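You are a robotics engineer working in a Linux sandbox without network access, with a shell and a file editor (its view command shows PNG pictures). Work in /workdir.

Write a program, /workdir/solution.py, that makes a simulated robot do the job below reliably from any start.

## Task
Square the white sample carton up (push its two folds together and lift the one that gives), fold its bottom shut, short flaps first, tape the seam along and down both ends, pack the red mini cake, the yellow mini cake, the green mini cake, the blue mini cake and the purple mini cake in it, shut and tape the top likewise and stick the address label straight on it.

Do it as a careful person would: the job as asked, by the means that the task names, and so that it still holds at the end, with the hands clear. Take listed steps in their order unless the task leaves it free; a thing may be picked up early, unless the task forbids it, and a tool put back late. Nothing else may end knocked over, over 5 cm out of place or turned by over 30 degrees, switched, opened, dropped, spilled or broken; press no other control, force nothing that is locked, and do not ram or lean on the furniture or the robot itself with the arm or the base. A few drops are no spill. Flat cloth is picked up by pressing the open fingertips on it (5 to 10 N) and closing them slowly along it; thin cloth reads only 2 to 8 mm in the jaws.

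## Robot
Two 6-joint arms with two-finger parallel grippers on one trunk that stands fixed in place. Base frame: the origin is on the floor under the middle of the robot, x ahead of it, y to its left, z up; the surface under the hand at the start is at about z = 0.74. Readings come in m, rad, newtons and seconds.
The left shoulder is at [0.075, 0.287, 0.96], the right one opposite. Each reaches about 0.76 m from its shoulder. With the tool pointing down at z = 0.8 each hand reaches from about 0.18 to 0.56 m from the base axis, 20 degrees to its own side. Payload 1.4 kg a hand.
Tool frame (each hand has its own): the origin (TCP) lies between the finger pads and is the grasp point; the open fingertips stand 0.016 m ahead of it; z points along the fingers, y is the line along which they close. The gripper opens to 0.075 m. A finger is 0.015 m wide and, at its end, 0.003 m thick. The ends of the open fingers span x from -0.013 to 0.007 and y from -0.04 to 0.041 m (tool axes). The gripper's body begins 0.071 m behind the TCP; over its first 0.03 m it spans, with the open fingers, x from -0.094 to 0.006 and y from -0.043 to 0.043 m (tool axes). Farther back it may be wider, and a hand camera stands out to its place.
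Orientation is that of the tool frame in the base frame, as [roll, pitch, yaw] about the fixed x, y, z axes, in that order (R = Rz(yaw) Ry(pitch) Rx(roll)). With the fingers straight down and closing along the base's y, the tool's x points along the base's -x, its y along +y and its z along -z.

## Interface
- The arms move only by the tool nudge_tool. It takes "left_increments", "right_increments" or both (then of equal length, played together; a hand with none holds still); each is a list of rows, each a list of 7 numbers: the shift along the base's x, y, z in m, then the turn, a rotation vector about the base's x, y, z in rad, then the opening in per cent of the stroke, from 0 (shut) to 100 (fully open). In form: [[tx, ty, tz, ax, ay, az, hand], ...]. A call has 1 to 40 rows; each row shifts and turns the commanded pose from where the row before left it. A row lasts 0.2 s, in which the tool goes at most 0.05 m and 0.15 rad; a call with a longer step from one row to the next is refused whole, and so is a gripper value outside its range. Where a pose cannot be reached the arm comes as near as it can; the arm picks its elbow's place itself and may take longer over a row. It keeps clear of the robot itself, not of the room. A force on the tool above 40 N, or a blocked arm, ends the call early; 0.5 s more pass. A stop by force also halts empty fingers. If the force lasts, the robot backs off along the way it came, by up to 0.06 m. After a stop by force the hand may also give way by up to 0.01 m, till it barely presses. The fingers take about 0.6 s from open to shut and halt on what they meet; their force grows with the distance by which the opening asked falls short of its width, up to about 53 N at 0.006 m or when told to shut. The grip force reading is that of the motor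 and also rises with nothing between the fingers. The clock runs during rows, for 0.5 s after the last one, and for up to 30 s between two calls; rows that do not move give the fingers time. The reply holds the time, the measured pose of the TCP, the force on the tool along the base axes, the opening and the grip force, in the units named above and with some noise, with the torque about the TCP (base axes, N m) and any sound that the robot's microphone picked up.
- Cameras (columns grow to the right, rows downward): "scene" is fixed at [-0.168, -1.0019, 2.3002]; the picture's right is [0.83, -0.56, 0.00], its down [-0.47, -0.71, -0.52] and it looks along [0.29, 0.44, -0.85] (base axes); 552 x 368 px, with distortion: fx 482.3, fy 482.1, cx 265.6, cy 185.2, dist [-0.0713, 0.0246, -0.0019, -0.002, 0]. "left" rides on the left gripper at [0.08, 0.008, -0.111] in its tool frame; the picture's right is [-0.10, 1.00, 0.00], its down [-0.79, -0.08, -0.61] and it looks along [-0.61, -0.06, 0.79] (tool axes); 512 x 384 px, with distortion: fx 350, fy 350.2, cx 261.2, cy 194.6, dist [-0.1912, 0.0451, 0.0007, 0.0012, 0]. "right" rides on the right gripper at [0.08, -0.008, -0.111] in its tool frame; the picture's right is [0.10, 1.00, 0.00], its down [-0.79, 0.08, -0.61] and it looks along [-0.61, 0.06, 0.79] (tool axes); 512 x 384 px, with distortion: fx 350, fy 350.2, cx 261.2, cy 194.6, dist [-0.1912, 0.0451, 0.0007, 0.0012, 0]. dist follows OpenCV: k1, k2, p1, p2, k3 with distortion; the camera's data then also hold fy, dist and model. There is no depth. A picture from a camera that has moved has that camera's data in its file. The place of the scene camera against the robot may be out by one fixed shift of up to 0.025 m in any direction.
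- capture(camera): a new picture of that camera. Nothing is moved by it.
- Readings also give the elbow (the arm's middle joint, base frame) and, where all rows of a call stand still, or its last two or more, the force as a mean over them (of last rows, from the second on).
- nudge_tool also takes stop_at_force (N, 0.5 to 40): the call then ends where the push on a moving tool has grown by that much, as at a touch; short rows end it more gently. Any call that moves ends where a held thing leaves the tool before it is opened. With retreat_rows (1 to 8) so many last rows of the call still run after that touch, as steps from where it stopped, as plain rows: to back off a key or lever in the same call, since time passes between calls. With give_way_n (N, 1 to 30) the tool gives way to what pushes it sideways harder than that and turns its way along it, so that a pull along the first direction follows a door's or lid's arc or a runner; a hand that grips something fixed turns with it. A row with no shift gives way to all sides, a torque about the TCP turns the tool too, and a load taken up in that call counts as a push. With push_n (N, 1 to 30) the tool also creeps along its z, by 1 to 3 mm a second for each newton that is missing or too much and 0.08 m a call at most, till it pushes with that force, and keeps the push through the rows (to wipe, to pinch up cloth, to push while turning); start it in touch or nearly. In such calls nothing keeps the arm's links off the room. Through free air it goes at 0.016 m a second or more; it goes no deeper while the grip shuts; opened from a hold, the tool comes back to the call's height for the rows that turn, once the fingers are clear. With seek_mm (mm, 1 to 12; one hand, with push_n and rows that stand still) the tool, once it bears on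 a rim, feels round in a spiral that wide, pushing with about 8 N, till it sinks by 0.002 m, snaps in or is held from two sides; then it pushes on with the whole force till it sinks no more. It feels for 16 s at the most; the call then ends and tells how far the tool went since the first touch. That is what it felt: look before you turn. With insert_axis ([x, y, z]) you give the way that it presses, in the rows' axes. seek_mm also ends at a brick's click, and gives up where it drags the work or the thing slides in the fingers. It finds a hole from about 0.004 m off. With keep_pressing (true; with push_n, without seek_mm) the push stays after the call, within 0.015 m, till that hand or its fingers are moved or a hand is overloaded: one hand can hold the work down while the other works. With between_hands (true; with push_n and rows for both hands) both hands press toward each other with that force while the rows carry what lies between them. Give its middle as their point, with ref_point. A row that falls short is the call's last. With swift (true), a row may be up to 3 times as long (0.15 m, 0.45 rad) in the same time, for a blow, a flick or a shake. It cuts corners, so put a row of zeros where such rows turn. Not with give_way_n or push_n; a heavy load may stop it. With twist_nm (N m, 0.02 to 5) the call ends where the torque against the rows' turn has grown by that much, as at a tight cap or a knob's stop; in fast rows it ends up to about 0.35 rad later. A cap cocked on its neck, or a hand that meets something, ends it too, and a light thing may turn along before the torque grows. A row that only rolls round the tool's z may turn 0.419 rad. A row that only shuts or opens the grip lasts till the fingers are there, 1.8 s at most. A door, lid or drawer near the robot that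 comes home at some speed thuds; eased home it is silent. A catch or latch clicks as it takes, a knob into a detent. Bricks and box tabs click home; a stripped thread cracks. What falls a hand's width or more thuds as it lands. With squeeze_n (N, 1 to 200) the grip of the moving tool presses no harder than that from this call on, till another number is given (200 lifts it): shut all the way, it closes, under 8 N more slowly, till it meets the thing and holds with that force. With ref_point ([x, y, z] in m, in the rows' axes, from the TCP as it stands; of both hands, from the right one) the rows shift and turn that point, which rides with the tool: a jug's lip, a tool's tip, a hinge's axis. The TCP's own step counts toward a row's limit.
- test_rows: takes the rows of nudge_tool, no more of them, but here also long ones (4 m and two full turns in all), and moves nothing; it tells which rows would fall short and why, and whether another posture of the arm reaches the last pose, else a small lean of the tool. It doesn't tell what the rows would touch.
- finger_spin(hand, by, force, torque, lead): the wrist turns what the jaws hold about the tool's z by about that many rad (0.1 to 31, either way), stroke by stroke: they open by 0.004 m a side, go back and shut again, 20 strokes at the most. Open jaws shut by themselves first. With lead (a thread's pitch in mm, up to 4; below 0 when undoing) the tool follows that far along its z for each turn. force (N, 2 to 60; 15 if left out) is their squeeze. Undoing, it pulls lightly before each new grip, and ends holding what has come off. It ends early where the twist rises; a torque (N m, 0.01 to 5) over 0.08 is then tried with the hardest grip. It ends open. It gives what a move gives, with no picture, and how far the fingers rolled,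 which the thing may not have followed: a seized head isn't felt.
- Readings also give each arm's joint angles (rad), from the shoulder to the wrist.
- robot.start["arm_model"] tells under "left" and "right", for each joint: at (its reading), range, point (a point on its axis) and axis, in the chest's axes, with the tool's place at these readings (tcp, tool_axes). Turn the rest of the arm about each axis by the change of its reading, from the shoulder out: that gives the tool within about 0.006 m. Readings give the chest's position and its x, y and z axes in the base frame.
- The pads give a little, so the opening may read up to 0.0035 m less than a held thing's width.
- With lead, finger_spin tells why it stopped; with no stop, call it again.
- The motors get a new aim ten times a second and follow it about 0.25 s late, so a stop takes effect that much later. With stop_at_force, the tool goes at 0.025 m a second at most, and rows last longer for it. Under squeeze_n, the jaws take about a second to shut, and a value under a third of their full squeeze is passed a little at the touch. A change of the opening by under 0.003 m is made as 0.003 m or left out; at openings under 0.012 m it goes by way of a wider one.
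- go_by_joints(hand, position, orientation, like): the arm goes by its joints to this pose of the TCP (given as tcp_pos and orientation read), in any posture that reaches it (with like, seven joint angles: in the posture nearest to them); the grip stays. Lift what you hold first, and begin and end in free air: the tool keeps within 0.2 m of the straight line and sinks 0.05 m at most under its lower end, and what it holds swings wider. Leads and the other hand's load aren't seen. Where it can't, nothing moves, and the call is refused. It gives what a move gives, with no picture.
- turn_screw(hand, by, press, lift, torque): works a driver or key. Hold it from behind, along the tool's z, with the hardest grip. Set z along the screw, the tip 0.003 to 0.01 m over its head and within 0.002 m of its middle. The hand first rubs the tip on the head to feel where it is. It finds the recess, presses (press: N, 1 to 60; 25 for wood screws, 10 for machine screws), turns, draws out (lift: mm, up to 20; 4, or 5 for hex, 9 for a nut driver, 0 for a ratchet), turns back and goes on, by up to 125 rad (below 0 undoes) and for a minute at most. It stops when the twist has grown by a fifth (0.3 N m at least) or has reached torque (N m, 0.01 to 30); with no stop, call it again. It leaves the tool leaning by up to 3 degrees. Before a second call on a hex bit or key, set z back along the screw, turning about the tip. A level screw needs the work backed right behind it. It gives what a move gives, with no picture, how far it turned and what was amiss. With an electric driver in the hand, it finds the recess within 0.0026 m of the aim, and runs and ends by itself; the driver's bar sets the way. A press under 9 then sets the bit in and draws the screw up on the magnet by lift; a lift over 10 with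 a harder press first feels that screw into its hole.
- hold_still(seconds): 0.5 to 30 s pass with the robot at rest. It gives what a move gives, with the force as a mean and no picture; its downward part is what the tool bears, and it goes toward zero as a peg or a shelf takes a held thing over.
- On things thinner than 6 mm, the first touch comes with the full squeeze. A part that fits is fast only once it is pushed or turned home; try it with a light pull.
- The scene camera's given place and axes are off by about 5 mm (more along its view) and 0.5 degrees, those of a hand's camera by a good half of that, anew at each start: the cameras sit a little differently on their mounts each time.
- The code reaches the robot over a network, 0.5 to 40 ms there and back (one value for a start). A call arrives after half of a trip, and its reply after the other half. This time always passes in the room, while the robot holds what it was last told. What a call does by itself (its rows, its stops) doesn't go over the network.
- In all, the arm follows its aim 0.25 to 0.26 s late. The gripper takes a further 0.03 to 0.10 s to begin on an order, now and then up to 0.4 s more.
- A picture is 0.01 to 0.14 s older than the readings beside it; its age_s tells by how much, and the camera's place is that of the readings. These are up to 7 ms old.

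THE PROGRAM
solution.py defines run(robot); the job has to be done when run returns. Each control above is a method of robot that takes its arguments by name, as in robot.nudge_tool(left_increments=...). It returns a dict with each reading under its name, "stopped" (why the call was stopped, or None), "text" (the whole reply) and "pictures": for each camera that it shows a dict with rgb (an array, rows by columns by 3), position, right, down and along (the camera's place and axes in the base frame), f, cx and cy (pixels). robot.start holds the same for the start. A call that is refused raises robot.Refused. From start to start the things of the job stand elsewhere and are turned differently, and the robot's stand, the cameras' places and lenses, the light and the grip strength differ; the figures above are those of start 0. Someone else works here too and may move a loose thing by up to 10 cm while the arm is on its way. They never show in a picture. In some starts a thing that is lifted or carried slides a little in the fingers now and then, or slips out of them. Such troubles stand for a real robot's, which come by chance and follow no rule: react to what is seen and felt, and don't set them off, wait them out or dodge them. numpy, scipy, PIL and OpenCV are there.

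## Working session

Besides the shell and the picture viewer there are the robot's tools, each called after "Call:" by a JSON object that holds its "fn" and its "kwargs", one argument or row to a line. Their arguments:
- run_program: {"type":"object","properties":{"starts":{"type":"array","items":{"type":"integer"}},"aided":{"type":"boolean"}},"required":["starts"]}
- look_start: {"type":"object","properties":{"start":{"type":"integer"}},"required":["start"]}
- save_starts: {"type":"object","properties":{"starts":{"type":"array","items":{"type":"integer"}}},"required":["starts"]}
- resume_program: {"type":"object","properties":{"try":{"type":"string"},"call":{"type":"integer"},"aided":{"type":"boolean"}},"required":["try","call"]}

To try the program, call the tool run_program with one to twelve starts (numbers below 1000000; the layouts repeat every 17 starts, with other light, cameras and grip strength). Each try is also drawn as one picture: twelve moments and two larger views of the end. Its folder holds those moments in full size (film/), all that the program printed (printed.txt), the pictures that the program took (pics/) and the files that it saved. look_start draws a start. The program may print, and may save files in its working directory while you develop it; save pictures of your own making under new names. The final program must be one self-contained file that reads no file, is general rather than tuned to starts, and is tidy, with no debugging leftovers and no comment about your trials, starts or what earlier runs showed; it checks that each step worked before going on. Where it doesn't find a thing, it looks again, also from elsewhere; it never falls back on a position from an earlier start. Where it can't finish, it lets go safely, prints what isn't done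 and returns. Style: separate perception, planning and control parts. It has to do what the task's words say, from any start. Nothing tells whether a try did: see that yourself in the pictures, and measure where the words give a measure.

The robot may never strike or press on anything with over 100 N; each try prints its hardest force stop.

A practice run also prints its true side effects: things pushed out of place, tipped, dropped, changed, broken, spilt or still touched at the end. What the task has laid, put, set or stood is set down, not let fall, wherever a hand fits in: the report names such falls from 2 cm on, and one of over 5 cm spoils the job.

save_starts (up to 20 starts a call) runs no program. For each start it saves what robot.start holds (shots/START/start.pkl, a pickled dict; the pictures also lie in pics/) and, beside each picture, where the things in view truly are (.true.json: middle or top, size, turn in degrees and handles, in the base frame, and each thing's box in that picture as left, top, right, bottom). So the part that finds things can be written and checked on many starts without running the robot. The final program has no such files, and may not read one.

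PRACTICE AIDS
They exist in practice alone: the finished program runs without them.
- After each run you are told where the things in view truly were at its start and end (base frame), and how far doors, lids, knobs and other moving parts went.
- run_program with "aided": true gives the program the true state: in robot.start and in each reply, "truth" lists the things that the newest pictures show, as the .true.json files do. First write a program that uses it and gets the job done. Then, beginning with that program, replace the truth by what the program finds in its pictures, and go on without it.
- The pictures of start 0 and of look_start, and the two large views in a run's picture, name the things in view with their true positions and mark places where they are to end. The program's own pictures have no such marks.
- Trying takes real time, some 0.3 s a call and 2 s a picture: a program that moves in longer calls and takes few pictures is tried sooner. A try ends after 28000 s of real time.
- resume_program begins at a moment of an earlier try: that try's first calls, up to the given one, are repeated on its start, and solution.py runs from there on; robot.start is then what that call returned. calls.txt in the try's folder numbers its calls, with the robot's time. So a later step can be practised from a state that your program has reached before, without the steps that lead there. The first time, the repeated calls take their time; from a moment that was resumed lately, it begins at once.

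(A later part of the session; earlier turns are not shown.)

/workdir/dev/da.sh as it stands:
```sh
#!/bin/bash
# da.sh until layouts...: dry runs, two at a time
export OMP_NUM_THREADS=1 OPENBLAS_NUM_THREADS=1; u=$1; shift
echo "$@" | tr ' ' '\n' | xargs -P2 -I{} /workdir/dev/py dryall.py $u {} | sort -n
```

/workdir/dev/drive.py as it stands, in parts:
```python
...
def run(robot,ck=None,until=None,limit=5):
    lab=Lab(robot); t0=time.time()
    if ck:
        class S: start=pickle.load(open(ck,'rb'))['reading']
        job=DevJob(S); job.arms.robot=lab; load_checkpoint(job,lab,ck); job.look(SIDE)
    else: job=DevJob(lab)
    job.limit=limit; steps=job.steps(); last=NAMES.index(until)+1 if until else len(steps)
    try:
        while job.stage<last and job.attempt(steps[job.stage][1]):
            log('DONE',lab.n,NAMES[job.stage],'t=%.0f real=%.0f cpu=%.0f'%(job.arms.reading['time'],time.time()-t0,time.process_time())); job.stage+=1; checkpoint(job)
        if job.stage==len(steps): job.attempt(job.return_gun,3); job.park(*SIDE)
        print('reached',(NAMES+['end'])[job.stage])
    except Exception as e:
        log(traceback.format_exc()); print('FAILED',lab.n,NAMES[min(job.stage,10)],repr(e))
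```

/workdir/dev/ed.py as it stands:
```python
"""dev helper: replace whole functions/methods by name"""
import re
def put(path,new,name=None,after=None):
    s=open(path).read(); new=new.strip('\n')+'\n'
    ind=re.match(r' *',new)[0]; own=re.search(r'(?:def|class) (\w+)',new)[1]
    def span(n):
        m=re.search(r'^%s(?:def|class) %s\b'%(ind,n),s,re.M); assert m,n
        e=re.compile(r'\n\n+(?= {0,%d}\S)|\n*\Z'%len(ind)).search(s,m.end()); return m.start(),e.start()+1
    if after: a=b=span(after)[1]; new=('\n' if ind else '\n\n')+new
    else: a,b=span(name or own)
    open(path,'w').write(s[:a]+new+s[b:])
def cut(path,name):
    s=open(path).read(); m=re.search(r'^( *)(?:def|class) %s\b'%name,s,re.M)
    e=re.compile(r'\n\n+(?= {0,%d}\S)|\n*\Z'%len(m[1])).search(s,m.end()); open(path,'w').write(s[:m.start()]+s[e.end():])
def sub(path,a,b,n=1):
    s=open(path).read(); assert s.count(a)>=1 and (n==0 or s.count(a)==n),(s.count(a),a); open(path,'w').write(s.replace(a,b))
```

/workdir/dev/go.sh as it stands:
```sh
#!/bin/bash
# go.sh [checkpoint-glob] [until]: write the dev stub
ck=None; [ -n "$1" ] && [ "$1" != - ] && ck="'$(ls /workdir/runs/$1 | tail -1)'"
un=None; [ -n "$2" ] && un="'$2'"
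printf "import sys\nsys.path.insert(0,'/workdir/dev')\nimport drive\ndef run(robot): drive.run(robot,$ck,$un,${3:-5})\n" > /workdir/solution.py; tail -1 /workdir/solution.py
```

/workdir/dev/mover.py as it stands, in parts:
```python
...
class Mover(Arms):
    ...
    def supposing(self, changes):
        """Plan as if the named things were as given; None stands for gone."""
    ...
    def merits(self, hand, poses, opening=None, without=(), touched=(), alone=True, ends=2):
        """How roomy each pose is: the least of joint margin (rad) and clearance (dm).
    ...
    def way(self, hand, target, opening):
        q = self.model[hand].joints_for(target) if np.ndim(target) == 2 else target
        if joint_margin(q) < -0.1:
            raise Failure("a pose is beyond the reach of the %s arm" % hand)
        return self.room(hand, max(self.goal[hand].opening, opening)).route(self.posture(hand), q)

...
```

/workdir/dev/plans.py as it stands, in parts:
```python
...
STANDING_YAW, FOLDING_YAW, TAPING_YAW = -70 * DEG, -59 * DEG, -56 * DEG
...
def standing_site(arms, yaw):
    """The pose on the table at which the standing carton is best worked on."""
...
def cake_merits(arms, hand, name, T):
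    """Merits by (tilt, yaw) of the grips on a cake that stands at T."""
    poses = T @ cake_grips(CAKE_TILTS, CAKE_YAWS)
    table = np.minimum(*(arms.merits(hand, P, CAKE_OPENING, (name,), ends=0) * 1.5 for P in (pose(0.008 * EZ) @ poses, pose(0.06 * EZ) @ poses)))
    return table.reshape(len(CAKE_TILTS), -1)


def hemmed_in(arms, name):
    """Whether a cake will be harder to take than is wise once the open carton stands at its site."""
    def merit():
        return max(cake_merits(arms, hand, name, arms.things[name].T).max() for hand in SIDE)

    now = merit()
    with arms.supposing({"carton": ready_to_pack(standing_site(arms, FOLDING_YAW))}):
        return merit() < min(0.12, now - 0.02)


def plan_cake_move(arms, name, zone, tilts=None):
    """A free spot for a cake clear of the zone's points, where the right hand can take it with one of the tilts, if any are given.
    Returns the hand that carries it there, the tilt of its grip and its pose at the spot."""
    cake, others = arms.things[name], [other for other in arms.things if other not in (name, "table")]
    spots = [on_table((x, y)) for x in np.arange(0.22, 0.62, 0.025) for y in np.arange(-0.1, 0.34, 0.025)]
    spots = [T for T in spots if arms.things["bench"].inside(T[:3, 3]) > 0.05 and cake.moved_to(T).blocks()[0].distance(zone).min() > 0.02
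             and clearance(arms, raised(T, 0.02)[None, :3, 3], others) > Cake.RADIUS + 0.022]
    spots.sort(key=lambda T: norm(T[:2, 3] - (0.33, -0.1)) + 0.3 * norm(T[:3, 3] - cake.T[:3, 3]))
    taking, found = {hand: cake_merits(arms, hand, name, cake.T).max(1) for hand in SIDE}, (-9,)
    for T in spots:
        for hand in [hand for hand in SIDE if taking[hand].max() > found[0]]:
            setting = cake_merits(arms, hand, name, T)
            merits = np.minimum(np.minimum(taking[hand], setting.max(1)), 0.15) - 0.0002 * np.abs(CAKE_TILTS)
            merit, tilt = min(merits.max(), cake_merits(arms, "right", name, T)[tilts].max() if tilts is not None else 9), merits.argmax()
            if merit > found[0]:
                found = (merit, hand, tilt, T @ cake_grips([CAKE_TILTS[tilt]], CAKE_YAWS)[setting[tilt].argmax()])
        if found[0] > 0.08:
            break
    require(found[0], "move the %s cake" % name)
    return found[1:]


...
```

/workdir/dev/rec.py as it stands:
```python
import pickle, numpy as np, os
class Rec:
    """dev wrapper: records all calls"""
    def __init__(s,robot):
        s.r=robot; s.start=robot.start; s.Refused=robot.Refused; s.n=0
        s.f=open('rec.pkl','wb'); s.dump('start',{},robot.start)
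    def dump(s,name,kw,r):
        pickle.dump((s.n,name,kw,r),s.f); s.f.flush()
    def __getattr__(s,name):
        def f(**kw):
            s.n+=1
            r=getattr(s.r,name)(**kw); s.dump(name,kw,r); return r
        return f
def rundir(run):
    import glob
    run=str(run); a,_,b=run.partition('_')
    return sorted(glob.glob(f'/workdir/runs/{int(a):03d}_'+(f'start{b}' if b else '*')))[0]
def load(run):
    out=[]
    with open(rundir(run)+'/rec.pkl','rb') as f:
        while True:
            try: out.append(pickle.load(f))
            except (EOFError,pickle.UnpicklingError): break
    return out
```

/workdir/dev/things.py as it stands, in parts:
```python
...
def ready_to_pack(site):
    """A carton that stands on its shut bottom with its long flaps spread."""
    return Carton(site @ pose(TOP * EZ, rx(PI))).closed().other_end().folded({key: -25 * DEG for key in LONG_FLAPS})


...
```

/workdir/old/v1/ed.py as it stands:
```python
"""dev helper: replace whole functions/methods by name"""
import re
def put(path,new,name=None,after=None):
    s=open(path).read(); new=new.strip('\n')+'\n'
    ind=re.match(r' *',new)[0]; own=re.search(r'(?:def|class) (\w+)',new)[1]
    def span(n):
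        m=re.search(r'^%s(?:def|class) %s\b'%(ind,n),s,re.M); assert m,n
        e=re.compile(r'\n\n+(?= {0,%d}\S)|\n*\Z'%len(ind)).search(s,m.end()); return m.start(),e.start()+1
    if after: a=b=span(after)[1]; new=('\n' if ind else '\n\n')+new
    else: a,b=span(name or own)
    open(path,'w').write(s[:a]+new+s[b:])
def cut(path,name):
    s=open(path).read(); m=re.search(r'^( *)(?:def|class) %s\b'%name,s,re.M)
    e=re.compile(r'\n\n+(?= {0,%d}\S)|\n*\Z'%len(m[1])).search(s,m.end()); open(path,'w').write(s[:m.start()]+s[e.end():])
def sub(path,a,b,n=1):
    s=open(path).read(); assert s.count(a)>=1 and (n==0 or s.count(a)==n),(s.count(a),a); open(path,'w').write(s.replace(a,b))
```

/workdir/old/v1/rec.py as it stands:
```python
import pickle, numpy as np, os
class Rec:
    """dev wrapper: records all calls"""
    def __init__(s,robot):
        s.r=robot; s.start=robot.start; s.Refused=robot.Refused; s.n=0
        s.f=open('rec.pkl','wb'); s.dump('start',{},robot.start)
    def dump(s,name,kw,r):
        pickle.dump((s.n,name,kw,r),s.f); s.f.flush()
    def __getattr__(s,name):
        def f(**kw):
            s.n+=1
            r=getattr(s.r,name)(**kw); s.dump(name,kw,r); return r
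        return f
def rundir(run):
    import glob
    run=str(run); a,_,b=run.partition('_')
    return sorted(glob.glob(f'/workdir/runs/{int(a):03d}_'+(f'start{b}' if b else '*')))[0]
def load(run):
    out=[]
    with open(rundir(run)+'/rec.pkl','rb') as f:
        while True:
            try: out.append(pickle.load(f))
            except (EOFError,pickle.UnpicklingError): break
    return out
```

```bash
cd /workdir/dev && export OMP_NUM_THREADS=1 OPENBLAS_NUM_THREADS=1 && cat > /tmp/e.py <<'E'
from ed import *
put('plans.py','''
def later_merit(arms, name, T):
    """The merit of the best grip of either hand on a cake at T, once the open carton stands at its site."""
    with arms.supposing({"carton": ready_to_pack(standing_site(arms, FOLDING_YAW))}):
        return max(cake_merits(arms, hand, name, T).max() for hand in SIDE)


def hemmed_in(arms, name):
    """Whether a cake had better be fetched before the carton stands in the way."""
    T = arms.things[name].T
    return later_merit(arms, name, T) < min(0.12, max(cake_merits(arms, hand, name, T).max() for hand in SIDE) - 0.02)
''',name='hemmed_in')
sub('plans.py','''            merit, tilt = min(merits.max(), cake_merits(arms, "right", name, T)[tilts].max() if tilts is not None else 9), merits.argmax()
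''','''            retaking = later_merit(arms, name, T) - 0.05 if tilts is None else cake_merits(arms, "right", name, T)[tilts].max()
            merit, tilt = min(merits.max(), retaking), merits.argmax()
''')
sub('plans.py',"where the right hand can take it with one of the tilts, if any are given.","where it can be taken again (given tilts: by the right hand with one of them).")
E
./py /tmp/e.py; LOW=.04 ./da.sh - 3 4 10 14; ./go.sh - "" 4
```

```text
3 gun [ 0.46 -0.62] 13 carton [ 0.37 -0.21] -87 902s 
4 gun [ 0.47 -0.61] 8 carton [ 0.48 -0.23] -90 950s 
10 gun [ 0.47 -0.68] 41 carton [ 0.43 -0.29] -46 894s 
14 gun [ 0.61 -0.47] 11 carton [ 0.5  -0.12] -71 931s 
def run(robot): drive.run(robot,None,None,4)
```

Call:
{"fn": "run_program", "kwargs": {
  "starts": [16,21],
  "aided": true
}}

```text
start 16: the program ran to its end; ended at 803 s after 455 calls; force stops 0; side effects: so carton back bottom is still touched; so carton front bottom is still touched; picture: runs/068_start16/film.png
truly, at the start (base frame, m): white sample carton middle [0.49, -0.29, 0.742], turned -87.0 degrees; mini cake middle [0.456, 0.11, 0.76], turned -114.0 degrees; white sample carton inside top [0.446, -0.292, 0.828], turned -87.0 degrees; mini cake middle [0.398, -0.107, 0.76], turned -101.0 degrees; mini cake middle [0.483, 0.245, 0.76], turned -121.0 degrees; mini cake middle [0.393, 0.022, 0.76], turned -87.0 degrees; mini cake middle [0.512, -0.111, 0.76], turned 98.0 degrees; address label middle [0.589, 0.03, 0.815], turned -69.0 degrees; white sample carton left bottom flap middle [0.398, -0.26, 0.749], turned to 0.0 degrees (shut 90.0, open 0.0); white sample carton front bottom flap middle [0.396, -0.295, 0.742], turned to 0.0 degrees (shut 90.0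, open 0.0); white sample carton left wall middle [0.488, -0.255, 0.749], turned to 2.0 degrees (shut 90.0, open 0.0); label feeder middle [0.613, 0.039, 0.777], turned -69.0 degrees; white sample carton back bottom flap middle [0.407, -0.465, 0.752], turned to 0.0 degrees (shut 90.0, open 0.0); white sample carton right bottom flap middle [0.413, -0.5, 0.745], turned to -0.0 degrees (shut 90.0, open 0.0); white sample carton left top flap middle [0.578, -0.249, 0.749], turned to 0.0 degrees (shut 90.0, open 0.0); white sample carton back wall middle [0.5, -0.459, 0.752], turned to 178.0 degrees (shut 90.0, open 0.0)
truly, at the end (base frame, m): white sample carton middle [0.358, -0.248, 0.876], turned -58.0 degrees; white sample carton inside top [0.431, -0.202, 0.921], turned -58.0 degrees; mini cake middle [0.483, 0.245, 0.76], turned -121.0 degrees; mini cake middle [0.393, 0.022, 0.76], turned -87.0 degrees; mini cake middle [0.396, 0.175, 0.76], turned 143.0 degrees; address label middle [0.589, 0.03, 0.815], turned -69.0 degrees; white sample carton left bottom flap middle [0.39, -0.135, 0.923], turned to 90.0 degrees (shut 90.0, open 0.0); white sample carton left wall middle [0.367, -0.098, 0.876], turned to 90.0 degrees (shut 90.0, open 0.0); white sample carton front bottom flap middle [0.394, -0.225, 0.927], turned to 90.2 degrees (shut 90.0, open 0.0); white sample carton back bottom flap middle [0.468, -0.179, 0.927], turned to 90.2 degrees (shut 90.0, open 0.0); white sample carton back wall middle [0.505, -0.156, 0.876], turned to 90.0 degrees (shut 90.0, open 0.0); white sample carton right bottom flap middle [0.473, -0.269, 0.923], turned to 90.0 degrees (shut 90.0, open 0.0); white sample carton front top flap middle [0.358, -0.248, 0.783], turned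 to 0.2 degrees (shut 90.0, open 0.0); white sample carton right wall middle [0.496, -0.305, 0.876], turned to 90.0 degrees (shut 90.0, open 0.0); white sample carton right top flap middle [0.496, -0.305, 0.787], turned to 0.0 degrees (shut 90.0, open 0.0); label feeder middle [0.613, 0.039, 0.777], turned -69.0 degrees
truly, parts that move: white sample carton left bottom flap turns from 90 (shut) to 0 (open) degrees: 0 at the start, -0.4 to 101.6 on the way, 90 at the end; white sample carton front bottom flap turns from 90 (shut) to 0 (open) degrees: 0 at the start, -53.4 to 90.3 on the way, 90.2 at the end; white sample carton left wall turns from 90 (shut) to 0 (open) degrees: 2 at the start, 2 to 135 on the way, 90 at the end; white sample carton back bottom flap turns from 90 (shut) to 0 (open) degrees: 0 at the start, -42.1 to 90.3 on the way, 90.2 at the end; white sample carton right bottom flap turns from 90 (shut) to 0 (open) degrees: -0 at the start, -0 to 151.7 on the way, 90 at the end; white sample carton left top flap turns from 90 (shut) to 0 (open) degrees: 0 at the start, 0 to 0 on the way, 0 at the end; white sample carton back wall turns from 90 (shut) to 0 (open) degrees: 178 at the start, 45 to 178 on the way, 90 at the end; white sample carton right wall turns from 90 (shut) to 0 (open) degrees: 2 at the start, 2 to 135 on the way, 90 at the end
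Trouble: the flat carton does not come to its place.
Trouble: the fingertip has slipped off the fold.
Trouble: an arm was stopped: out of reach, approached as far as the arm can: row 2 (row 2: the arm would meet the other arm; short by 0.005 m and 0.0 rad).
Trouble: an arm was stopped: out of reach, approached as far as the arm can: row 2 (row 2: the arm would meet the other arm; short by 0.012 m and 0.052 rad).
FAILED 455 bottom Stop()

start 21: the program ran to its end; ended at 833 s after 481 calls; force stops 0; side effects: so carton back bottom is still touched; so carton front bottom is still touched; picture: runs/068_start21/film.png
truly, at the start (base frame, m): white sample carton middle [0.49, -0.233, 0.742], turned -90.0 degrees; mini cake middle [0.442, 0.24, 0.76], turned 81.0 degrees; white sample carton inside top [0.446, -0.233, 0.828], turned -90.0 degrees; mini cake middle [0.579, 0.186, 0.76], turned -65.0 degrees; mini cake middle [0.355, -0.013, 0.76], turned 168.0 degrees; mini cake middle [0.531, -0.04, 0.76], turned 149.0 degrees; mini cake middle [0.351, 0.261, 0.76], turned -73.0 degrees; address label middle [0.611, 0.071, 0.815], turned -92.0 degrees; white sample carton left bottom flap middle [0.4, -0.198, 0.749], turned to 0.0 degrees (shut 90.0, open 0.0); white sample carton front bottom flap middle [0.396, -0.233, 0.742], turned to 0.0 degrees (shut 90.0, open 0.0); label feeder middle [0.637, 0.07, 0.777], turned -92.0 degrees; white sample carton left wall middle [0.49, -0.198, 0.749], turned to 2.0 degrees (shut 90.0, open 0.0); white sample carton back bottom flap middle [0.396, -0.403, 0.752], turned to 0.0 degrees (shut 90.0, open 0.0); white sample carton left top flap middle [0.58, -0.197, 0.749], turned to 0.0 degrees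 (shut 90.0, open 0.0); white sample carton front top flap middle [0.584, -0.233, 0.742], turned to 0.0 degrees (shut 90.0, open 0.0)
truly, at the end (base frame, m): white sample carton middle [0.377, -0.255, 0.876], turned -55.0 degrees; mini cake middle [0.442, 0.24, 0.76], turned 81.0 degrees; white sample carton inside top [0.448, -0.205, 0.921], turned -55.0 degrees; mini cake middle [0.579, 0.186, 0.76], turned -65.0 degrees; mini cake middle [0.352, 0.031, 0.76], turned 62.0 degrees; mini cake middle [0.426, 0.05, 0.76], turned 180.0 degrees; mini cake middle [0.351, 0.261, 0.76], turned -73.0 degrees; address label middle [0.611, 0.071, 0.815], turned -92.0 degrees; white sample carton left bottom flap middle [0.403, -0.141, 0.923], turned to 90.0 degrees (shut 90.0, open 0.0); white sample carton left wall middle [0.379, -0.105, 0.876], turned to 89.8 degrees (shut 90.0, open 0.0); white sample carton back bottom flap middle [0.484, -0.18, 0.927], turned to 90.2 degrees (shut 90.0, open 0.0); white sample carton front bottom flap middle [0.413, -0.23, 0.927], turned to 90.2 degrees (shut 90.0, open 0.0); white sample carton back wall middle [0.52, -0.156, 0.876], turned to 90.2 degrees (shut 90.0, open 0.0); white sample carton right bottom flap middle [0.494, -0.27, 0.923], turned to 90.0 degrees (shut 90.0, open 0.0); white sample carton front top flap middle [0.379, -0.254, 0.783], turned to 2.1 degrees (shut 90.0, open 0.0); white sample carton right wall middle [0.518, -0.305, 0.876], turned to 89.8 degrees (shut 90.0, open 0.0)
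truly, parts that move: white sample carton left bottom flap turns from 90 (shut) to 0 (open) degrees: 0 at the start, 0 to 105.3 on the way, 90 at the end; white sample carton front bottom flap turns from 90 (shut) to 0 (open) degrees: 0 at the start, -53.1 to 90.3 on the way, 90.2 at the end; white sample carton left wall turns from 90 (shut) to 0 (open) degrees: 2 at the start, 2 to 135 on the way, 89.8 at the end; white sample carton back bottom flap turns from 90 (shut) to 0 (open) degrees: 0 at the start, -52.4 to 90.3 on the way, 90.2 at the end; white sample carton left top flap turns from 90 (shut) to 0 (open) degrees: 0 at the start, 0 to 0 on the way, 0 at the end; white sample carton front top flap turns from 90 (shut) to 0 (open) degrees: 0 at the start, -1 to 3 on the way, 2.1 at the end; white sample carton right bottom flap turns from 90 (shut) to 0 (open) degrees: -0 at the start, -0 to 151.7 on the way, 90 at the end; white sample carton back wall turns from 90 (shut) to 0 (open) degrees: 178 at the start, 45 to 178 on the way, 90.2 at the end
Trouble: the fingertip has slipped off the fold.
Trouble: the right flap has sprung back.
Trouble: an arm was stopped: stopped in row 6 (right hand): the held thing left the tool; the commanded pose is now the measured one.
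Trouble: an arm was stopped: out of reach, approached as far as the arm can: row 1 (row 1: the arm would meet the other arm; short by 0.009 m and 0.017 rad).
FAILED 481 bottom Stop()
```

```bash
cd /workdir/dev && cat > sl.sh <<'E'
#!/bin/bash
# sl.sh RUN START [from] [to] [width]
awk -v a=${3:-0} -v b=${4:-99999} '$2 ~ /^[0-9]+$/ {n=$2} n>=a && n<=b' /workdir/runs/$(printf %03d $1)_start$2/log.txt | grep -v "^TEXT.*\(heard\|force\|grip\)" | sed -E 's/ z\[[^]]*\]//; s/  +/ /g; s/\[ /[/g; s/ \/ (-?0 ){4}/ /; s/ \/ (90 ){4}/ /; s/ z-?0 / /; s/like 1.00 //; s/out of reach, approached as far as the arm can//; s/an arm was stopped//' | awk '/^HEARD/{printf "%s%s ", $2, substr($0,index($0,$3),8); h=1; next} {if(h)print ""; h=0; print}' | cut -c1-${5:-220}
E
./sl.sh 68 16; ./sl.sh 68 21
```

```text
MISFIT 0.32
FOUND gun [0.52 -0.68] [-1 5 0.2] carton [0.5 -0.38] [2 -0 0.1] feeder [0.6 0.04] [-3 -0 0.0] red [0.45 0.11] [-2 -2 0.0] yellow [0.4 -0.11] [-0 1 0.0] green [0.48 0.24] [-2 -3 0.0] blue [0.39 0.02] [-1 -1 0.0] purple [0
DONE 51 survey t=42 real=97 cpu=37
THING 54 yellow off -2 -4 0.0 like 0.91 ERR -2 -4 0.0
LIFT 59 left yellow width 0.0529
THING 71 purple off 2 -1 0.0 like 0.91 ERR -1 -1 0.0
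LIFT 74 right purple width 0.0537
SEE 92 drag at [0.455 -0.36 0.745] yaw -87.4 shear 88.0 LRNF 0 0 0 0 off 19 -9 7.3 like 0.99 ERR 1 -2 0.7 z-2 sh0.0 fl 0 0 0 0
SEE 103 drag at [0.417 -0.343 0.745] yaw -93.1 shear 88.0 LRNF 0 0 0 0 off 22 -8 6.9 ERR -2 -1 0.9 z-3 sh0.0 fl 0 0 0 0
SEE 115 drag at [0.415 -0.343 0.745] yaw -94.7 shear 88.0 LRNF 0 0 0 0 off 20 -8 5.3 ERR -1 -2 0.3 z-3 sh0.0 fl 0 0 0 0
SEE 127 drag at [0.412 -0.341 0.745] yaw -96.2 shear 88.0 LRNF 0 0 0 0 off 17 -6 3.8 like 0.99 ERR -1 -1 0.0 z-3 sh0.0 fl 0 0 0 0
SEE 139 drag at [0.41 -0.341 0.745] yaw -96.6 shear 88.0 LRNF 0 0 0 0 off 15 -6 3.4 like 0.99 ERR -2 -2 0.1 z-3 sh0.0 fl 0 0 0 0
TROUBLE 139 the flat carton does not come to its place < upend:145 square:102 make_room:43
RECOVER 140
SEE 153 recover at [0.412 -0.342 0.745] yaw -96.2 shear 88.0 LRNF 0 0 0 0 off 2 -1 0.4 ERR 0 -3 0.5 z-3 sh0.0 fl 0 0 0 0
SEE 164 drag at [0.406 -0.339 0.745] yaw -97.3 shear 88.0 LRNF 0 0 0 0 off 11 -4 2.7 like 0.99 ERR -1 -1 0.4 z-3 sh0.0 fl 0 0 0 0
SEE 176 drag at [0.405 -0.338 0.745] yaw -97.7 shear 88.0 LRNF 0 0 0 0 off 10 -3 2.3 like 0.99 ERR -1 -1 0.4 z-3 sh0.0 fl 0 0 0 0
SEE 180 make_room at [0.406 -0.34 0.745] yaw -97.7 shear 88.0 LRNF 0 0 0 0 off 1 -2 0.0 ERR -0 -3 0.4 z-3 sh0.0 fl 0 0 0 0
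TROUBLE 195 the fingertip has slipped off the fold < upend:145 square:105 buckle:70 lead_fold:54 confirm:21
RECOVER 196
SEE 208 recover at [0.401 -0.355 0.747] yaw -97.7 shear 86.7 LRNF 0 0 0 0 off -5 -15 0.0 like 0.99 ERR -1 2 0.4 sh-1.3 fl 0 0 0 0
SEE 219 drag at [0.398 -0.349 0.745] yaw -99.2 shear 88.0 LRNF 0 0 0 0 off 3 -14 0.8 like 0.98 ERR -2 -1 0.4 z-2 sh0.0 fl 0 0 0 0
SEE 223 make_room at [0.4 -0.349 0.745] yaw -99.2 shear 88.0 LRNF 0 0 0 0 off 2 0 0.0 like 0.99 ERR 0 -1 0.4 z-2 sh0.0 fl 0 0 0 0
SEE 247 lean_over at [0.416 -0.264 0.828] yaw -100.0 shear -1.3 LRNF 2 0 0 -2 off 2 -0 -0.8 like 0.98 ERR -1 -1 -0.0 sh-0.3 fl 2 0 -0 -2
TEXT 254 right hand : row 2 (row 2: the arm would meet the other arm; short by 0.005 m and 0.0 rad)
TROUBLE 254 : : row 2 (row 2: the arm would meet the other arm; short by 0.005 m and 0.0 rad) < upend:146 stand_up:122 go:133 move:130 confirm:21
RECOVER 255
TEXT 260 right hand : row 3 (row 3: the arm would meet the other arm; short by 0.01 m and 0.0 rad)
TEXT 261 the right forearm leant on something, up to 7 N
SEE 273 recover at [0.431 -0.211 0.877] yaw -74.6 shear -1.3 LRNF 2 0 0 12 off 15 53 19.9 like 0.93 ERR 2 1 0.0 sh0.9 fl 1 0 -0 2
DONE 273 upend t=478 real=730 cpu=95
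THING 276 gun off 0 -2 0.0 like 0.95 ERR -1 3 0.2
STAYS 0.90
LIFT 284 right gun width 0.0219
SEE 304 spread at [0.44 -0.21 0.877] yaw -59.0 shear 1.3 LRNF 4 0 -27 -19 off -0 -0 -0.0 like 0.94 ERR -3 1 0.1 sh0.6 fl 3 0 2 3
SEE 323 fold_alone at [0.436 -0.207 0.877] yaw -59.0 shear 1.3 LRNF 0 56 -29 -23 off -4 3 -0.0 like 0.95 ERR -3 -2 -0.2 sh0.0 fl -1 1 -1 -1
SEE 340 crease at [0.439 -0.211 0.877] yaw -59.4 shear 2.7 LRNF 0 94 -29 -23 off 3 -4 -0.4 like 0.93 ERR -2 -1 0.9 sh0.4 fl -1 1 -1 -1
SEE 370 fold_far_flap at [0.43 -0.213 0.877] yaw -56.3 shear 2.7 LRNF 87 90 -29 46 off -9 -2 3.1 like 0.87 ERR -1 -1 0.1 sh0.4 fl 2 1 -1 1
MOVED yellow -40 -138 0.0
SEE 388 fold_alone at [0.434 -0.207 0.877] yaw -58.6 shear 1.3 LRNF 89 90 52 42 off 4 6 -2.3 like 0.90 ERR -1 -1 -0.0 sh1.5 fl 2 2 1 3
SEE 394 hold_long_flaps at [0.431 -0.205 0.877] yaw -58.6 shear 1.3 LRNF 90 90 90 90 off -3 2 -0.0 like 0.97 ERR -2 2 -0.1 sh1.3 fl 0 0 -0 0
THING 397 gun off 0 2 0.0 like 0.99 ERR 0 2 0.0
STAYS 0.87
LIFT 405 right gun width 0.0219
411rip 412rip 413rip 417rip 418rip 419rip 423rip, rip 424rip 425rip 426rip 
TEXT 427 right hand : row 2 (row 2: the arm would meet the other arm; short by 0.012 m and 0.052 rad)
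TROUBLE 427 : : row 2 (row 2: the arm would meet the other arm; short by 0.012 m and 0.052 rad) < close:266 tape:296 run:283 track:206
RECOVER 428
430snap 
SEE 448 recover at [0.43 -0.204 0.877] yaw -57.5 shear 1.3 LRNF 90 90 90 90 off -1 1 1.1 like 0.82 ERR -1 -2 0.7 sh1.3 fl 0 0 -0 -0
TAPE 1.00 0.015 0.015 False
SEE 454 hold_long_flaps at [0.429 -0.202 0.877] yaw -58.2 shear 0.0 LRNF 94 84 70 52 off -1 2 -0.8 like 0.83 ERR -3 -0 -0.2 sh0.0 fl 4 -6 -20 -38
MOVED gun 27 95 -23.5
TROUBLE 454 the long flaps are not down < close:265 hold_long_flaps:250 confirm:21
Traceback (most recent call last):
 File "/workdir/dev/drive.py", line 86, in f
 try: step()
 ~~~~^^
 File "/workdir/dev/job.py", line 265, in close
 self.hold_long_flaps()
 ~~~~~~~~~~~~~~~~~~~~^^
 File "/workdir/dev/job.py", line 250, in hold_long_flaps
 confirm(carton.shut, "the long flaps are not down")
 ~~~~~~~^^^^^^^^^^^^^^^^^^^^^^^^^^^^^^^^^^^^^^^^^^^^
 File "/workdir/dev/worker.py", line 21, in confirm
 raise Failure(otherwise)
geometry.Failure: the long flaps are not down

During handling of the above exception, another exception occurred:

Traceback (most recent call last):
 File "/workdir/dev/drive.py", line 108, in run
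 while job.stage<last and job.attempt(steps[job.stage][1]):
 ~~~~~~~~~~~^^^^^^^^^^^^^^^^^^^^^
 File "/workdir/dev/drive.py", line 91, in attempt
 return super().attempt(f,tries)
 ~~~~~~~~~~~~~~~^^^^^^^^^
 File "/workdir/dev/job.py", line 403, in attempt
 step()
 ~~~~^^
 File "/workdir/dev/drive.py", line 89, in f
 if s.troubles>s.limit: raise Stop
 ^^^^^^^^^^
drive.Stop

MISFIT 0.32
FOUND gun [0.47 -0.62] [-6 -2 -0.2] carton [0.49 -0.32] [-4 -4 -0.0] feeder [0.62 0.06] [-6 -5 0.1] red [0.44 0.23] [-6 -6 0.0] yellow [0.57 0.18] [-8 -6 0.0] green [0.35 -0.02] [-5 -5 0.0] blue [0.52 -0.04] [-6 -4 0.0] 
DONE 51 survey t=41 real=95 cpu=39
THING 54 green off 0 -1 0.0 like 0.94 ERR -5 -6 0.0
LIFT 59 left green width 0.0528
THING 71 blue off 3 1 0.0 like 0.93 ERR -3 -3 0.0
LIFT 74 right blue width 0.0524
THING 85 gun off 1 -2 0.6 like 0.99 ERR -5 -4 0.4
STAYS 0.95
LIFT 91 right gun width 0.0218
SEE 109 drag at [0.44 -0.306 0.747] yaw -88.5 shear 86.7 LRNF 0 0 0 0 off 30 -9 1.5 like 0.99 ERR -4 -4 0.0 z-1 sh-1.3 fl 0 0 0 0
SEE 121 drag at [0.424 -0.299 0.747] yaw -88.1 shear 86.7 LRNF 0 0 0 0 off 14 -2 1.9 like 0.99 ERR -5 -2 0.2 sh-1.3 fl 0 0 0 0
SEE 125 make_room at [0.425 -0.3 0.747] yaw -88.1 shear 86.7 LRNF 0 0 0 0 off 1 -1 0.0 ERR -4 -4 0.1 z-1 sh-1.3 fl 0 0 0 0
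TROUBLE 140 the fingertip has slipped off the fold < upend:145 square:105 buckle:70 lead_fold:54 confirm:21
RECOVER 141
SEE 153 recover at [0.424 -0.329 0.747] yaw -88.9 shear 86.7 LRNF 0 0 0 0 off -1 -29 -0.8 like 0.99 ERR -5 -4 0.1 sh-1.3 fl 0 0 0 0
SEE 163 drag at [0.416 -0.304 0.747] yaw -87.7 shear 86.7 LRNF 0 0 0 0 off 6 -7 2.3 like 0.99 ERR -6 -3 0.4 sh-1.3 fl 0 0 0 0
SEE 167 make_room at [0.416 -0.305 0.747] yaw -88.1 shear 86.7 LRNF 0 0 0 0 off 0 -1 -0.4 like 0.99 ERR -6 -4 -0.0 sh-1.3 fl 0 0 0 0
SEE 189 lean_over at [0.416 -0.217 0.828] yaw -88.1 shear -1.3 LRNF 2 0 -4 -4 off 3 1 0.0 like 0.98 ERR -6 -4 0.3 sh-0.2 fl 2 0 -4 -4
SEE 200 stand_up at [0.428 -0.208 0.877] yaw -68.5 shear 2.7 LRNF -2 0 -2 10 off -12 2 1.5 like 0.96 ERR -2 -5 -0.3 sh-0.0 fl -2 0 -2 2
DONE 200 upend t=318 real=499 cpu=72
SEE 212 spread at [0.441 -0.209 0.877] yaw -59.0 shear 0.0 LRNF 2 2 -27 -23 off 1 1 0.0 like 0.91 ERR -7 -6 -0.4 sh-0.9 fl 2 2 2 -1
SEE 230 fold_alone at [0.424 -0.185 0.877] yaw -56.3 shear 8.0 LRNF 2 38 -27 -23 off -17 24 2.7 like 0.95 ERR -6 -6 -0.0 sh-1.3 fl 2 1 1 -1
TROUBLE 230 the right flap has sprung back < close:259 fold_right_flap:209 confirm:21
RECOVER 231
SEE 243 recover at [0.422 -0.185 0.877] yaw -56.3 shear 8.0 LRNF 2 36 -27 -23 off -2 0 -0.0 like 0.95 ERR -8 -6 -0.0 sh-1.3 fl 2 -1 1 -1
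SEE 255 spread at [0.439 -0.213 0.877] yaw -58.6 shear 2.7 LRNF 2 36 -27 -27 off -1 -3 0.4 like 0.90 ERR -7 -5 -0.6 sh0.2 fl 2 -1 1 1
SEE 273 fold_alone at [0.439 -0.211 0.877] yaw -57.9 shear 1.3 LRNF 2 56 -27 -29 off 0 2 0.8 like 0.94 ERR -7 -4 0.2 sh-1.0 fl 2 -2 1 -1
SEE 290 crease at [0.441 -0.215 0.877] yaw -59.4 shear 1.3 LRNF 2 94 -27 -29 off 2 -4 -1.5 like 0.94 ERR -6 -4 -0.2 sh-1.0 fl 2 -1 1 -1
SEE 321 fold_far_flap at [0.433 -0.219 0.877] yaw -56.3 shear 1.3 LRNF 85 90 -27 48 off -8 -4 3.1 like 0.88 ERR -7 -3 -0.4 sh-1.0 fl -0 1 1 -0
SEE 339 fold_alone at [0.438 -0.216 0.877] yaw -58.2 shear 0.0 LRNF 87 90 54 44 off 5 3 -1.9 like 0.91 ERR -7 -5 -0.3 sh0.4 fl -0 2 1 -0
SEE 345 hold_long_flaps at [0.436 -0.212 0.877] yaw -56.7 shear 0.0 LRNF 90 90 90 90 off -2 4 1.5 like 0.97 ERR -7 1 0.8 sh0.0 fl 0 0 -0 -0
THING 348 gun off -2 2 0.6 like 0.99 ERR -6 -3 0.6
STAYS 0.78
LIFT 354 right gun width 0.0218
TEXT 355 stopped in row 6 (right hand): the held thing left the tool; the commanded pose is now the measured one
TROUBLE 355 : stopped in row 6 (right hand): the held thing left the tool; the commanded pose is now the measured one < close:266 tape:290 take_gun:232 lift:75 lift:180 go:133 move:130 confirm:21
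RECOVER 356
TEXT 360 left hand : row 1 (row 1: the arm is stretched; short by 0.007 m and 0.0 rad)
SEE 371 recover at [0.444 -0.228 0.877] yaw -57.9 shear 0.0 LRNF 116 88 52 54 off 8 -16 -1.1 like 0.89 ERR -6 -5 -0.1 sh0.0 fl 29 0 -1 1
SEE 393 slide_to at [0.442 -0.212 0.877] yaw -60.2 shear 0.0 LRNF 116 92 52 54 off 2 -2 -4.2 like 0.91 ERR -4 -4 0.3 sh0.1 fl 29 4 -0 1
SEE 404 slide_to at [0.449 -0.202 0.877] yaw -59.8 shear 0.0 LRNF 118 90 52 52 off 9 8 -3.8 like 0.90 ERR -5 -4 -0.2 sh-0.3 fl 30 2 -0 -0
SEE 410 hold_long_flaps at [0.444 -0.201 0.877] yaw -57.1 shear 0.0 LRNF 90 90 90 90 off -5 1 2.7 like 0.97 ERR -9 -2 2.5 sh0.1 fl 0 0 -0 -0
THING 413 gun off 1 -1 1.2 like 0.99 ERR -4 -3 1.2
STAYS 0.80
LIFT 419 right gun width 0.0218
425rip 426rip 427rip 431rip 432rip 433rip 437rip 438rip, rip 439rip 440rip 
TEXT 442 right hand : row 1 (row 1: the arm would meet the other arm; short by 0.009 m and 0.017 rad)
TROUBLE 442 : : row 1 (row 1: the arm would meet the other arm; short by 0.009 m and 0.017 rad) < close:266 tape:296 run:283 track:206
RECOVER 443
445snap 
SEE 464 recover at [0.447 -0.195 0.877] yaw -57.5 shear 0.0 LRNF 90 90 90 90 off 3 6 -0.4 like 0.83 ERR -5 -5 0.3 sh0.2 fl 0 0 -0 -0
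TAPE 1.00 0.015 0.015 False
SEE 474 drag at [0.445 -0.209 0.877] yaw -54.9 shear 0.0 LRNF 90 90 90 90 off 5 1 1.1 like 0.83 ERR -3 -4 0.3 sh-0.2 fl 0 0 -0 -0
SEE 480 hold_long_flaps at [0.439 -0.208 0.877] yaw -53.3 shear 0.0 LRNF 92 84 70 52 off -6 1 1.5 like 0.82 ERR -9 -3 1.8 sh-0.2 fl 2 -6 -20 -38
MOVED gun 125 107 -13.0
TROUBLE 480 the long flaps are not down < close:265 hold_long_flaps:250 confirm:21
Traceback (most recent call last):
 File "/workdir/dev/drive.py", line 86, in f
 try: step()
 ~~~~^^
 File "/workdir/dev/job.py", line 265, in close
 self.hold_long_flaps()
 ~~~~~~~~~~~~~~~~~~~~^^
 File "/workdir/dev/job.py", line 250, in hold_long_flaps
 confirm(carton.shut, "the long flaps are not down")
 ~~~~~~~^^^^^^^^^^^^^^^^^^^^^^^^^^^^^^^^^^^^^^^^^^^^
 File "/workdir/dev/worker.py", line 21, in confirm
 raise Failure(otherwise)
geometry.Failure: the long flaps are not down

During handling of the above exception, another exception occurred:

Traceback (most recent call last):
 File "/workdir/dev/drive.py", line 108, in run
 while job.stage<last and job.attempt(steps[job.stage][1]):
 ~~~~~~~~~~~^^^^^^^^^^^^^^^^^^^^^
 File "/workdir/dev/drive.py", line 91, in attempt
 return super().attempt(f,tries)
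 ~~~~~~~~~~~~~~~^^^^^^^^^
 File "/workdir/dev/job.py", line 403, in attempt
 step()
 ~~~~^^
 File "/workdir/dev/drive.py", line 89, in f
 if s.troubles>s.limit: raise Stop
 ^^^^^^^^^^
drive.Stop
```

```bash
cd /workdir/dev && export OMP_NUM_THREADS=1 OPENBLAS_NUM_THREADS=1 && sed -i "s/        log(traceback.format_exc()); print('FAILED'/        isinstance(e,Stop) or log(traceback.format_exc()); print('FAILED'/" drive.py && cat trace.py && ./py trace.py 68_16 82 100
```

```text
"""python trace.py RUN_START first last : per-call tips and true carton"""
from drive import *
from rec import load, rundir
run,a,b=sys.argv[1],int(sys.argv[2]),int(sys.argv[3])
cks=sorted(glob.glob(rundir(run)+'/ck_*.pkl') or glob.glob('/workdir/runs/*_start%s/ck_*survey.pkl'%run.split('_')[1])); d=pickle.load(open(cks[-1],'rb')); M=d['arms']['model']
guess=None; tr={}
for m in M.values(): m.load=(0.,vec(0,0,0))
for n,name,kw,r in load(run):
    now={t['name'].replace('white sample ','').replace('carton ',''):t for t in r.get('truth',[])}; tr.update(now)
    if not a<=n<=b or name not in('nudge_tool','hold_still'): continue
    s=''
    try:
        c,e=truth_carton({**{k:t for k,t in tr.items() if k=='left wall' and not any(f in now for f in('left wall','right wall'))},**now})
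        for k,t in tr.items():
            w=k.split()
            if w[-1]=='flap': c.flaps[(1 if w[1]=='top' else -1,int(w[0] in('front','back')),1 if w[0] in('right','front') else -1)]=t['now']*DEG
        if guess is None: guess=Carton(pose(R=lying(-PI/2) if abs(c.T[2,2])<.7 else rz(-PI/2)))
        guess=c=relabel(c,guess); s=show(c).replace('at ','')+(' x^%.0f'%(np.arcsin(c.T[2,0])/DEG))
    except Exception as e: pass
    out='%d %s %s'%(n,' '.join('%s%s%s w%.0f'%(h[0],'*' if h+'_increments' in kw else '',(tf(M[h].true_pose(np.delete(r[h+'_joint angles'],2)),TIP)*1000).round().astype(int),1000*r[h+'_grip_width']) for h in SIDE),s)
    print(' '.join((out+' '+str(r['stopped'] or '')+' '+str(r.get('heard') or '')).split()).replace('[ ','[').replace(' ]',']'))
82 l[274 411 1057] w75 r*[396 180 805] w75 [0.493 -0.376 0.735] yaw -87.5 z[-1. -0.04 -0.] shear 88.0 LRNF 0 0 0 0 / 0 0 0 0 x^-6
83 l[274 411 1057] w75 r*[503 -367 795] w0 [0.495 -0.375 0.747] yaw -86.7 z[-1. -0.06 -0.01] shear 88.0 LRNF 0 0 0 0 / 0 0 0 0 x^0
84 l[274 411 1057] w75 r*[496 -367 749] w0 [0.495 -0.375 0.747] yaw -86.6 z[-1. -0.06 0.01] shear 88.0 LRNF 0 0 0 0 / 0 0 0 0 x^0
85 l[274 411 1057] w75 r*[488 -363 750] w0 [0.491 -0.373 0.747] yaw -86.4 z[-1. -0.06 0.01] shear 88.0 LRNF 0 0 0 0 / 0 0 0 0 x^0
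86 l[274 411 1057] w75 r*[463 -353 750] w0 [0.472 -0.365 0.747] yaw -87.0 z[-1. -0.05 0.01] shear 88.0 LRNF 0 0 0 0 / 0 0 0 0 x^0
87 l[274 411 1057] w75 r*[439 -342 751] w0 [0.455 -0.358 0.747] yaw -87.8 z[-1. -0.04 0.01] shear 88.0 LRNF 0 0 0 0 / 0 0 0 0 x^0
88 l[274 411 1057] w75 r*[436 -342 784] w0 [0.454 -0.358 0.747] yaw -87.9 z[-1. -0.04 0.01] shear 88.0 LRNF 0 0 0 0 / 0 0 0 0 x^0
89 l*[368 -140 906] w75 r*[301 -387 973] w75 [0.454 -0.358 0.747] yaw -88.1 z[-1. -0.03 -0.] shear 88.0 LRNF 0 0 0 0 / 0 0 0 0 x^-0
90 l[368 -140 907] w75 r[300 -387 973] w75 [0.454 -0.358 0.747] yaw -88.1 z[-1. -0.03 -0.] shear 88.0 LRNF 0 0 0 0 / 0 0 0 0 x^-0
93 l*[451 -263 796] w0 r*[457 -440 793] w0 [0.454 -0.357 0.748] yaw -87.9 z[-1. -0.04 -0.01] shear 88.0 LRNF 0 0 0 0 / 0 0 0 0 x^-0
94 l*[447 -256 746] w0 r*[458 -441 749] w0 [0.454 -0.358 0.748] yaw -87.8 z[-1. -0.04 -0.01] shear 88.0 LRNF 0 0 0 0 / 0 0 0 0 x^-0
95 l*[439 -253 747] w0 r*[444 -437 750] w0 [0.448 -0.354 0.747] yaw -89.0 z[-1. -0.02 -0.01] shear 88.0 LRNF 0 0 0 0 / 0 0 0 0 x^-0
96 l*[422 -240 746] w0 r*[411 -424 750] w0 [0.427 -0.344 0.747] yaw -91.9 z[-1. 0.03 -0.01] shear 88.0 LRNF 0 0 0 0 / 0 0 0 0 x^-0
97 l*[417 -237 746] w0 r*[384 -417 751] w0 [0.419 -0.342 0.747] yaw -94.1 z[-1. 0.07 -0.01] shear 88.0 LRNF 0 0 0 0 / 0 0 0 0 x^-0
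98 l*[417 -231 774] w0 r*[382 -414 786] w0 [0.419 -0.342 0.747] yaw -94.0 z[-1. 0.07 -0.01] shear 88.0 LRNF 0 0 0 0 / 0 0 0 0 x^-0
99 l[416 -232 774] w0 r*[284 -384 986] w75 [0.419 -0.342 0.748] yaw -94.0 z[-1. 0.07 -0.] shear 88.0 LRNF 0 0 0 0 / 0 0 0 0 x^0
100 l*[343 -175 965] w74 r[285 -383 986] w75 [0.419 -0.342 0.747] yaw -94.0 z[-1. 0.07 -0.01] shear 88.0 LRNF 0 0 0 0 / 0 0 0 0 x^-0
```

```bash
cd /workdir/dev && export OMP_NUM_THREADS=1 OPENBLAS_NUM_THREADS=1 && f() { ./py trace.py $@ | sed -E 's/ z\[[^]]*\]//; s/LRNF 0 0 0 0 \/ 0 0 0 0//; s/ \/ (-?0 ){4}/ /; s/ w0//g'; }; f 68_16 183 195; echo; f 68_16 226 239; echo; f 68_21 128 140; echo; f 68_21 170 182
```

```text
183 l*[438 -121 751] r*[376 -560 747] [0.406 -0.338 0.747] yaw -98.1 shear 88.0  x^-1
184 l*[435 -118 737] r*[378 -562 737] [0.406 -0.338 0.747] yaw -98.1 shear 88.0  x^-1
185 l[435 -118 737] r*[376 -560 738] [0.406 -0.338 0.747] yaw -98.1 shear 88.0  x^-1
186 l[435 -118 737] r*[375 -554 745] [0.406 -0.337 0.747] yaw -98.2 shear 88.0  x^-1
187 l[435 -118 737] r*[376 -553 745] [0.406 -0.337 0.747] yaw -98.2 shear 88.0  x^-1
188 l[435 -118 737] r*[376 -552 746] [0.406 -0.337 0.747] yaw -98.2 shear 88.0  x^-1
189 l[435 -118 737] r*[378 -553 748] [0.406 -0.337 0.747] yaw -98.2 shear 88.0  x^-1
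190 l*[432 -133 739] r*[380 -532 751] [0.407 -0.333 0.747] yaw -98.6 shear 88.0  x^-1
191 l*[415 -178 759] r*[379 -477 771] [0.402 -0.356 0.747] yaw -98.0 shear 88.0  x^-0
192 l*[383 -234 796] r*[397 -426 785] [0.402 -0.357 0.747] yaw -97.9 shear 88.0  x^-0
193 l*[383 -234 796] r*[399 -427 785] [0.402 -0.357 0.747] yaw -97.9 shear 88.0  x^-0
194 l*[383 -234 796] r*[404 -429 790] [0.402 -0.357 0.747] yaw -97.9 shear 88.0  x^-0
195 l*[402 -208 781] r*[400 -441 839] [0.402 -0.357 0.747] yaw -97.9 shear 88.0  x^-0

226 l*[436 -130 748] r*[365 -569 748] [0.4 -0.348 0.747] yaw -99.5 shear 88.0  x^-0
227 l*[432 -128 736] r*[367 -572 737] [0.4 -0.348 0.747] yaw -99.5 shear 88.0  x^-0
228 l[432 -128 736] r*[363 -568 741] [0.4 -0.348 0.748] yaw -99.6 shear 88.0  x^-0
229 l[432 -128 736] r*[362 -562 738] [0.4 -0.348 0.748] yaw -99.6 shear 88.0  x^-0
230 l[432 -128 736] r*[366 -561 743] [0.4 -0.348 0.748] yaw -99.6 shear 88.0  x^-0
231 l[432 -128 736] r*[365 -562 744] [0.4 -0.348 0.748] yaw -99.6 shear 88.0  x^-0
232 l[432 -128 736] r*[367 -560 744] [0.4 -0.348 0.748] yaw -99.6 shear 88.0  x^-0
233 l*[429 -145 739] r*[369 -543 746] [0.401 -0.343 0.747] yaw -99.8 shear 88.0  x^-0
234 l*[429 -148 740] r*[369 -541 748] [0.401 -0.343 0.747] yaw -99.8 shear 87.5  x^-0
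235 l*[429 -155 743] r*[377 -541 748] [0.405 -0.345 0.747] yaw -99.0 shear 87.8  x^-0
236 l*[429 -154 743] r*[380 -541 747] [0.407 -0.346 0.747] yaw -98.5 shear 87.7  x^-0
237 l*[428 -156 743] r*[387 -545 754] [0.409 -0.348 0.75] yaw -97.4 shear 85.5  x^-0
238 l*[426 -153 741] r*[398 -525 828] [0.415 -0.338 0.788] yaw -95.7 shear 59.0  x^-0
239 l*[427 -147 738] r*[400 -371 911] [0.419 -0.259 0.83] yaw -99.8 shear -4.7  x^-1

128 l*[418 -78 748] r*[433 -521 748] [0.429 -0.296 0.747] yaw -88.1 shear 88.0  x^-1
129 l*[415 -75 739] r*[433 -523 739] [0.429 -0.296 0.747] yaw -88.1 shear 88.0  x^-1
130 l[415 -75 739] r*[432 -522 747] [0.429 -0.296 0.747] yaw -88.1 shear 88.0  x^-1
131 l[415 -75 739] r*[429 -516 741] [0.429 -0.296 0.747] yaw -88.2 shear 88.0  x^-1
132 l[415 -75 739] r*[431 -513 743] [0.429 -0.296 0.747] yaw -88.2 shear 88.0  x^-1
133 l[415 -75 739] r*[432 -513 746] [0.429 -0.296 0.747] yaw -88.2 shear 88.0  x^-1
134 l[415 -75 739] r*[433 -514 747] [0.429 -0.296 0.747] yaw -88.2 shear 88.0  x^-1
135 l*[416 -90 742] r*[430 -497 750] [0.429 -0.288 0.747] yaw -88.7 shear 88.0  x^-1
136 l*[414 -137 765] r*[425 -437 772] [0.429 -0.323 0.747] yaw -88.8 shear 88.0  x^-0
137 l*[406 -195 814] r*[440 -386 782] [0.429 -0.323 0.747] yaw -88.8 shear 88.0  x^-0
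138 l*[406 -195 814] r*[441 -387 783] [0.429 -0.323 0.747] yaw -88.8 shear 88.0  x^-0
139 l*[406 -195 814] r*[447 -389 787] [0.429 -0.324 0.747] yaw -88.7 shear 88.0  x^-0
140 l*[414 -167 792] r*[442 -400 835] [0.43 -0.324 0.747] yaw -88.6 shear 88.0  x^-0

170 l*[408 -84 747] r*[422 -526 746] [0.422 -0.3 0.747] yaw -87.9 shear 88.0  x^-1
171 l*[405 -81 739] r*[423 -528 737] [0.422 -0.3 0.747] yaw -87.9 shear 88.0  x^-1
172 l[405 -81 739] r*[421 -526 741] [0.422 -0.3 0.747] yaw -87.9 shear 88.0  x^-1
173 l[405 -81 739] r*[420 -522 743] [0.422 -0.3 0.747] yaw -88.0 shear 88.0  x^-1
174 l[405 -81 739] r*[423 -519 746] [0.422 -0.3 0.747] yaw -88.0 shear 88.0  x^-1
175 l*[408 -94 742] r*[421 -502 748] [0.421 -0.292 0.747] yaw -88.4 shear 88.0  x^-1
176 l*[410 -97 743] r*[422 -498 751] [0.422 -0.293 0.748] yaw -88.4 shear 87.1  x^-1
177 l*[416 -103 746] r*[427 -496 747] [0.426 -0.295 0.747] yaw -88.2 shear 88.0  x^-1
178 l*[415 -104 746] r*[433 -496 748] [0.429 -0.295 0.747] yaw -87.4 shear 87.9  x^-1
179 l*[415 -107 747] r*[445 -499 758] [0.434 -0.298 0.752] yaw -85.7 shear 84.4  x^-1
180 l*[413 -103 743] r*[439 -476 833] [0.432 -0.285 0.79] yaw -86.1 shear 57.2  x^-0
181 l*[413 -99 740] r*[417 -324 912] [0.422 -0.207 0.829] yaw -88.6 shear -5.6  x^-0
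182 l*[404 20 853] r*[418 -305 907] [0.422 -0.197 0.827] yaw -88.6 shear -12.1  x^0
```

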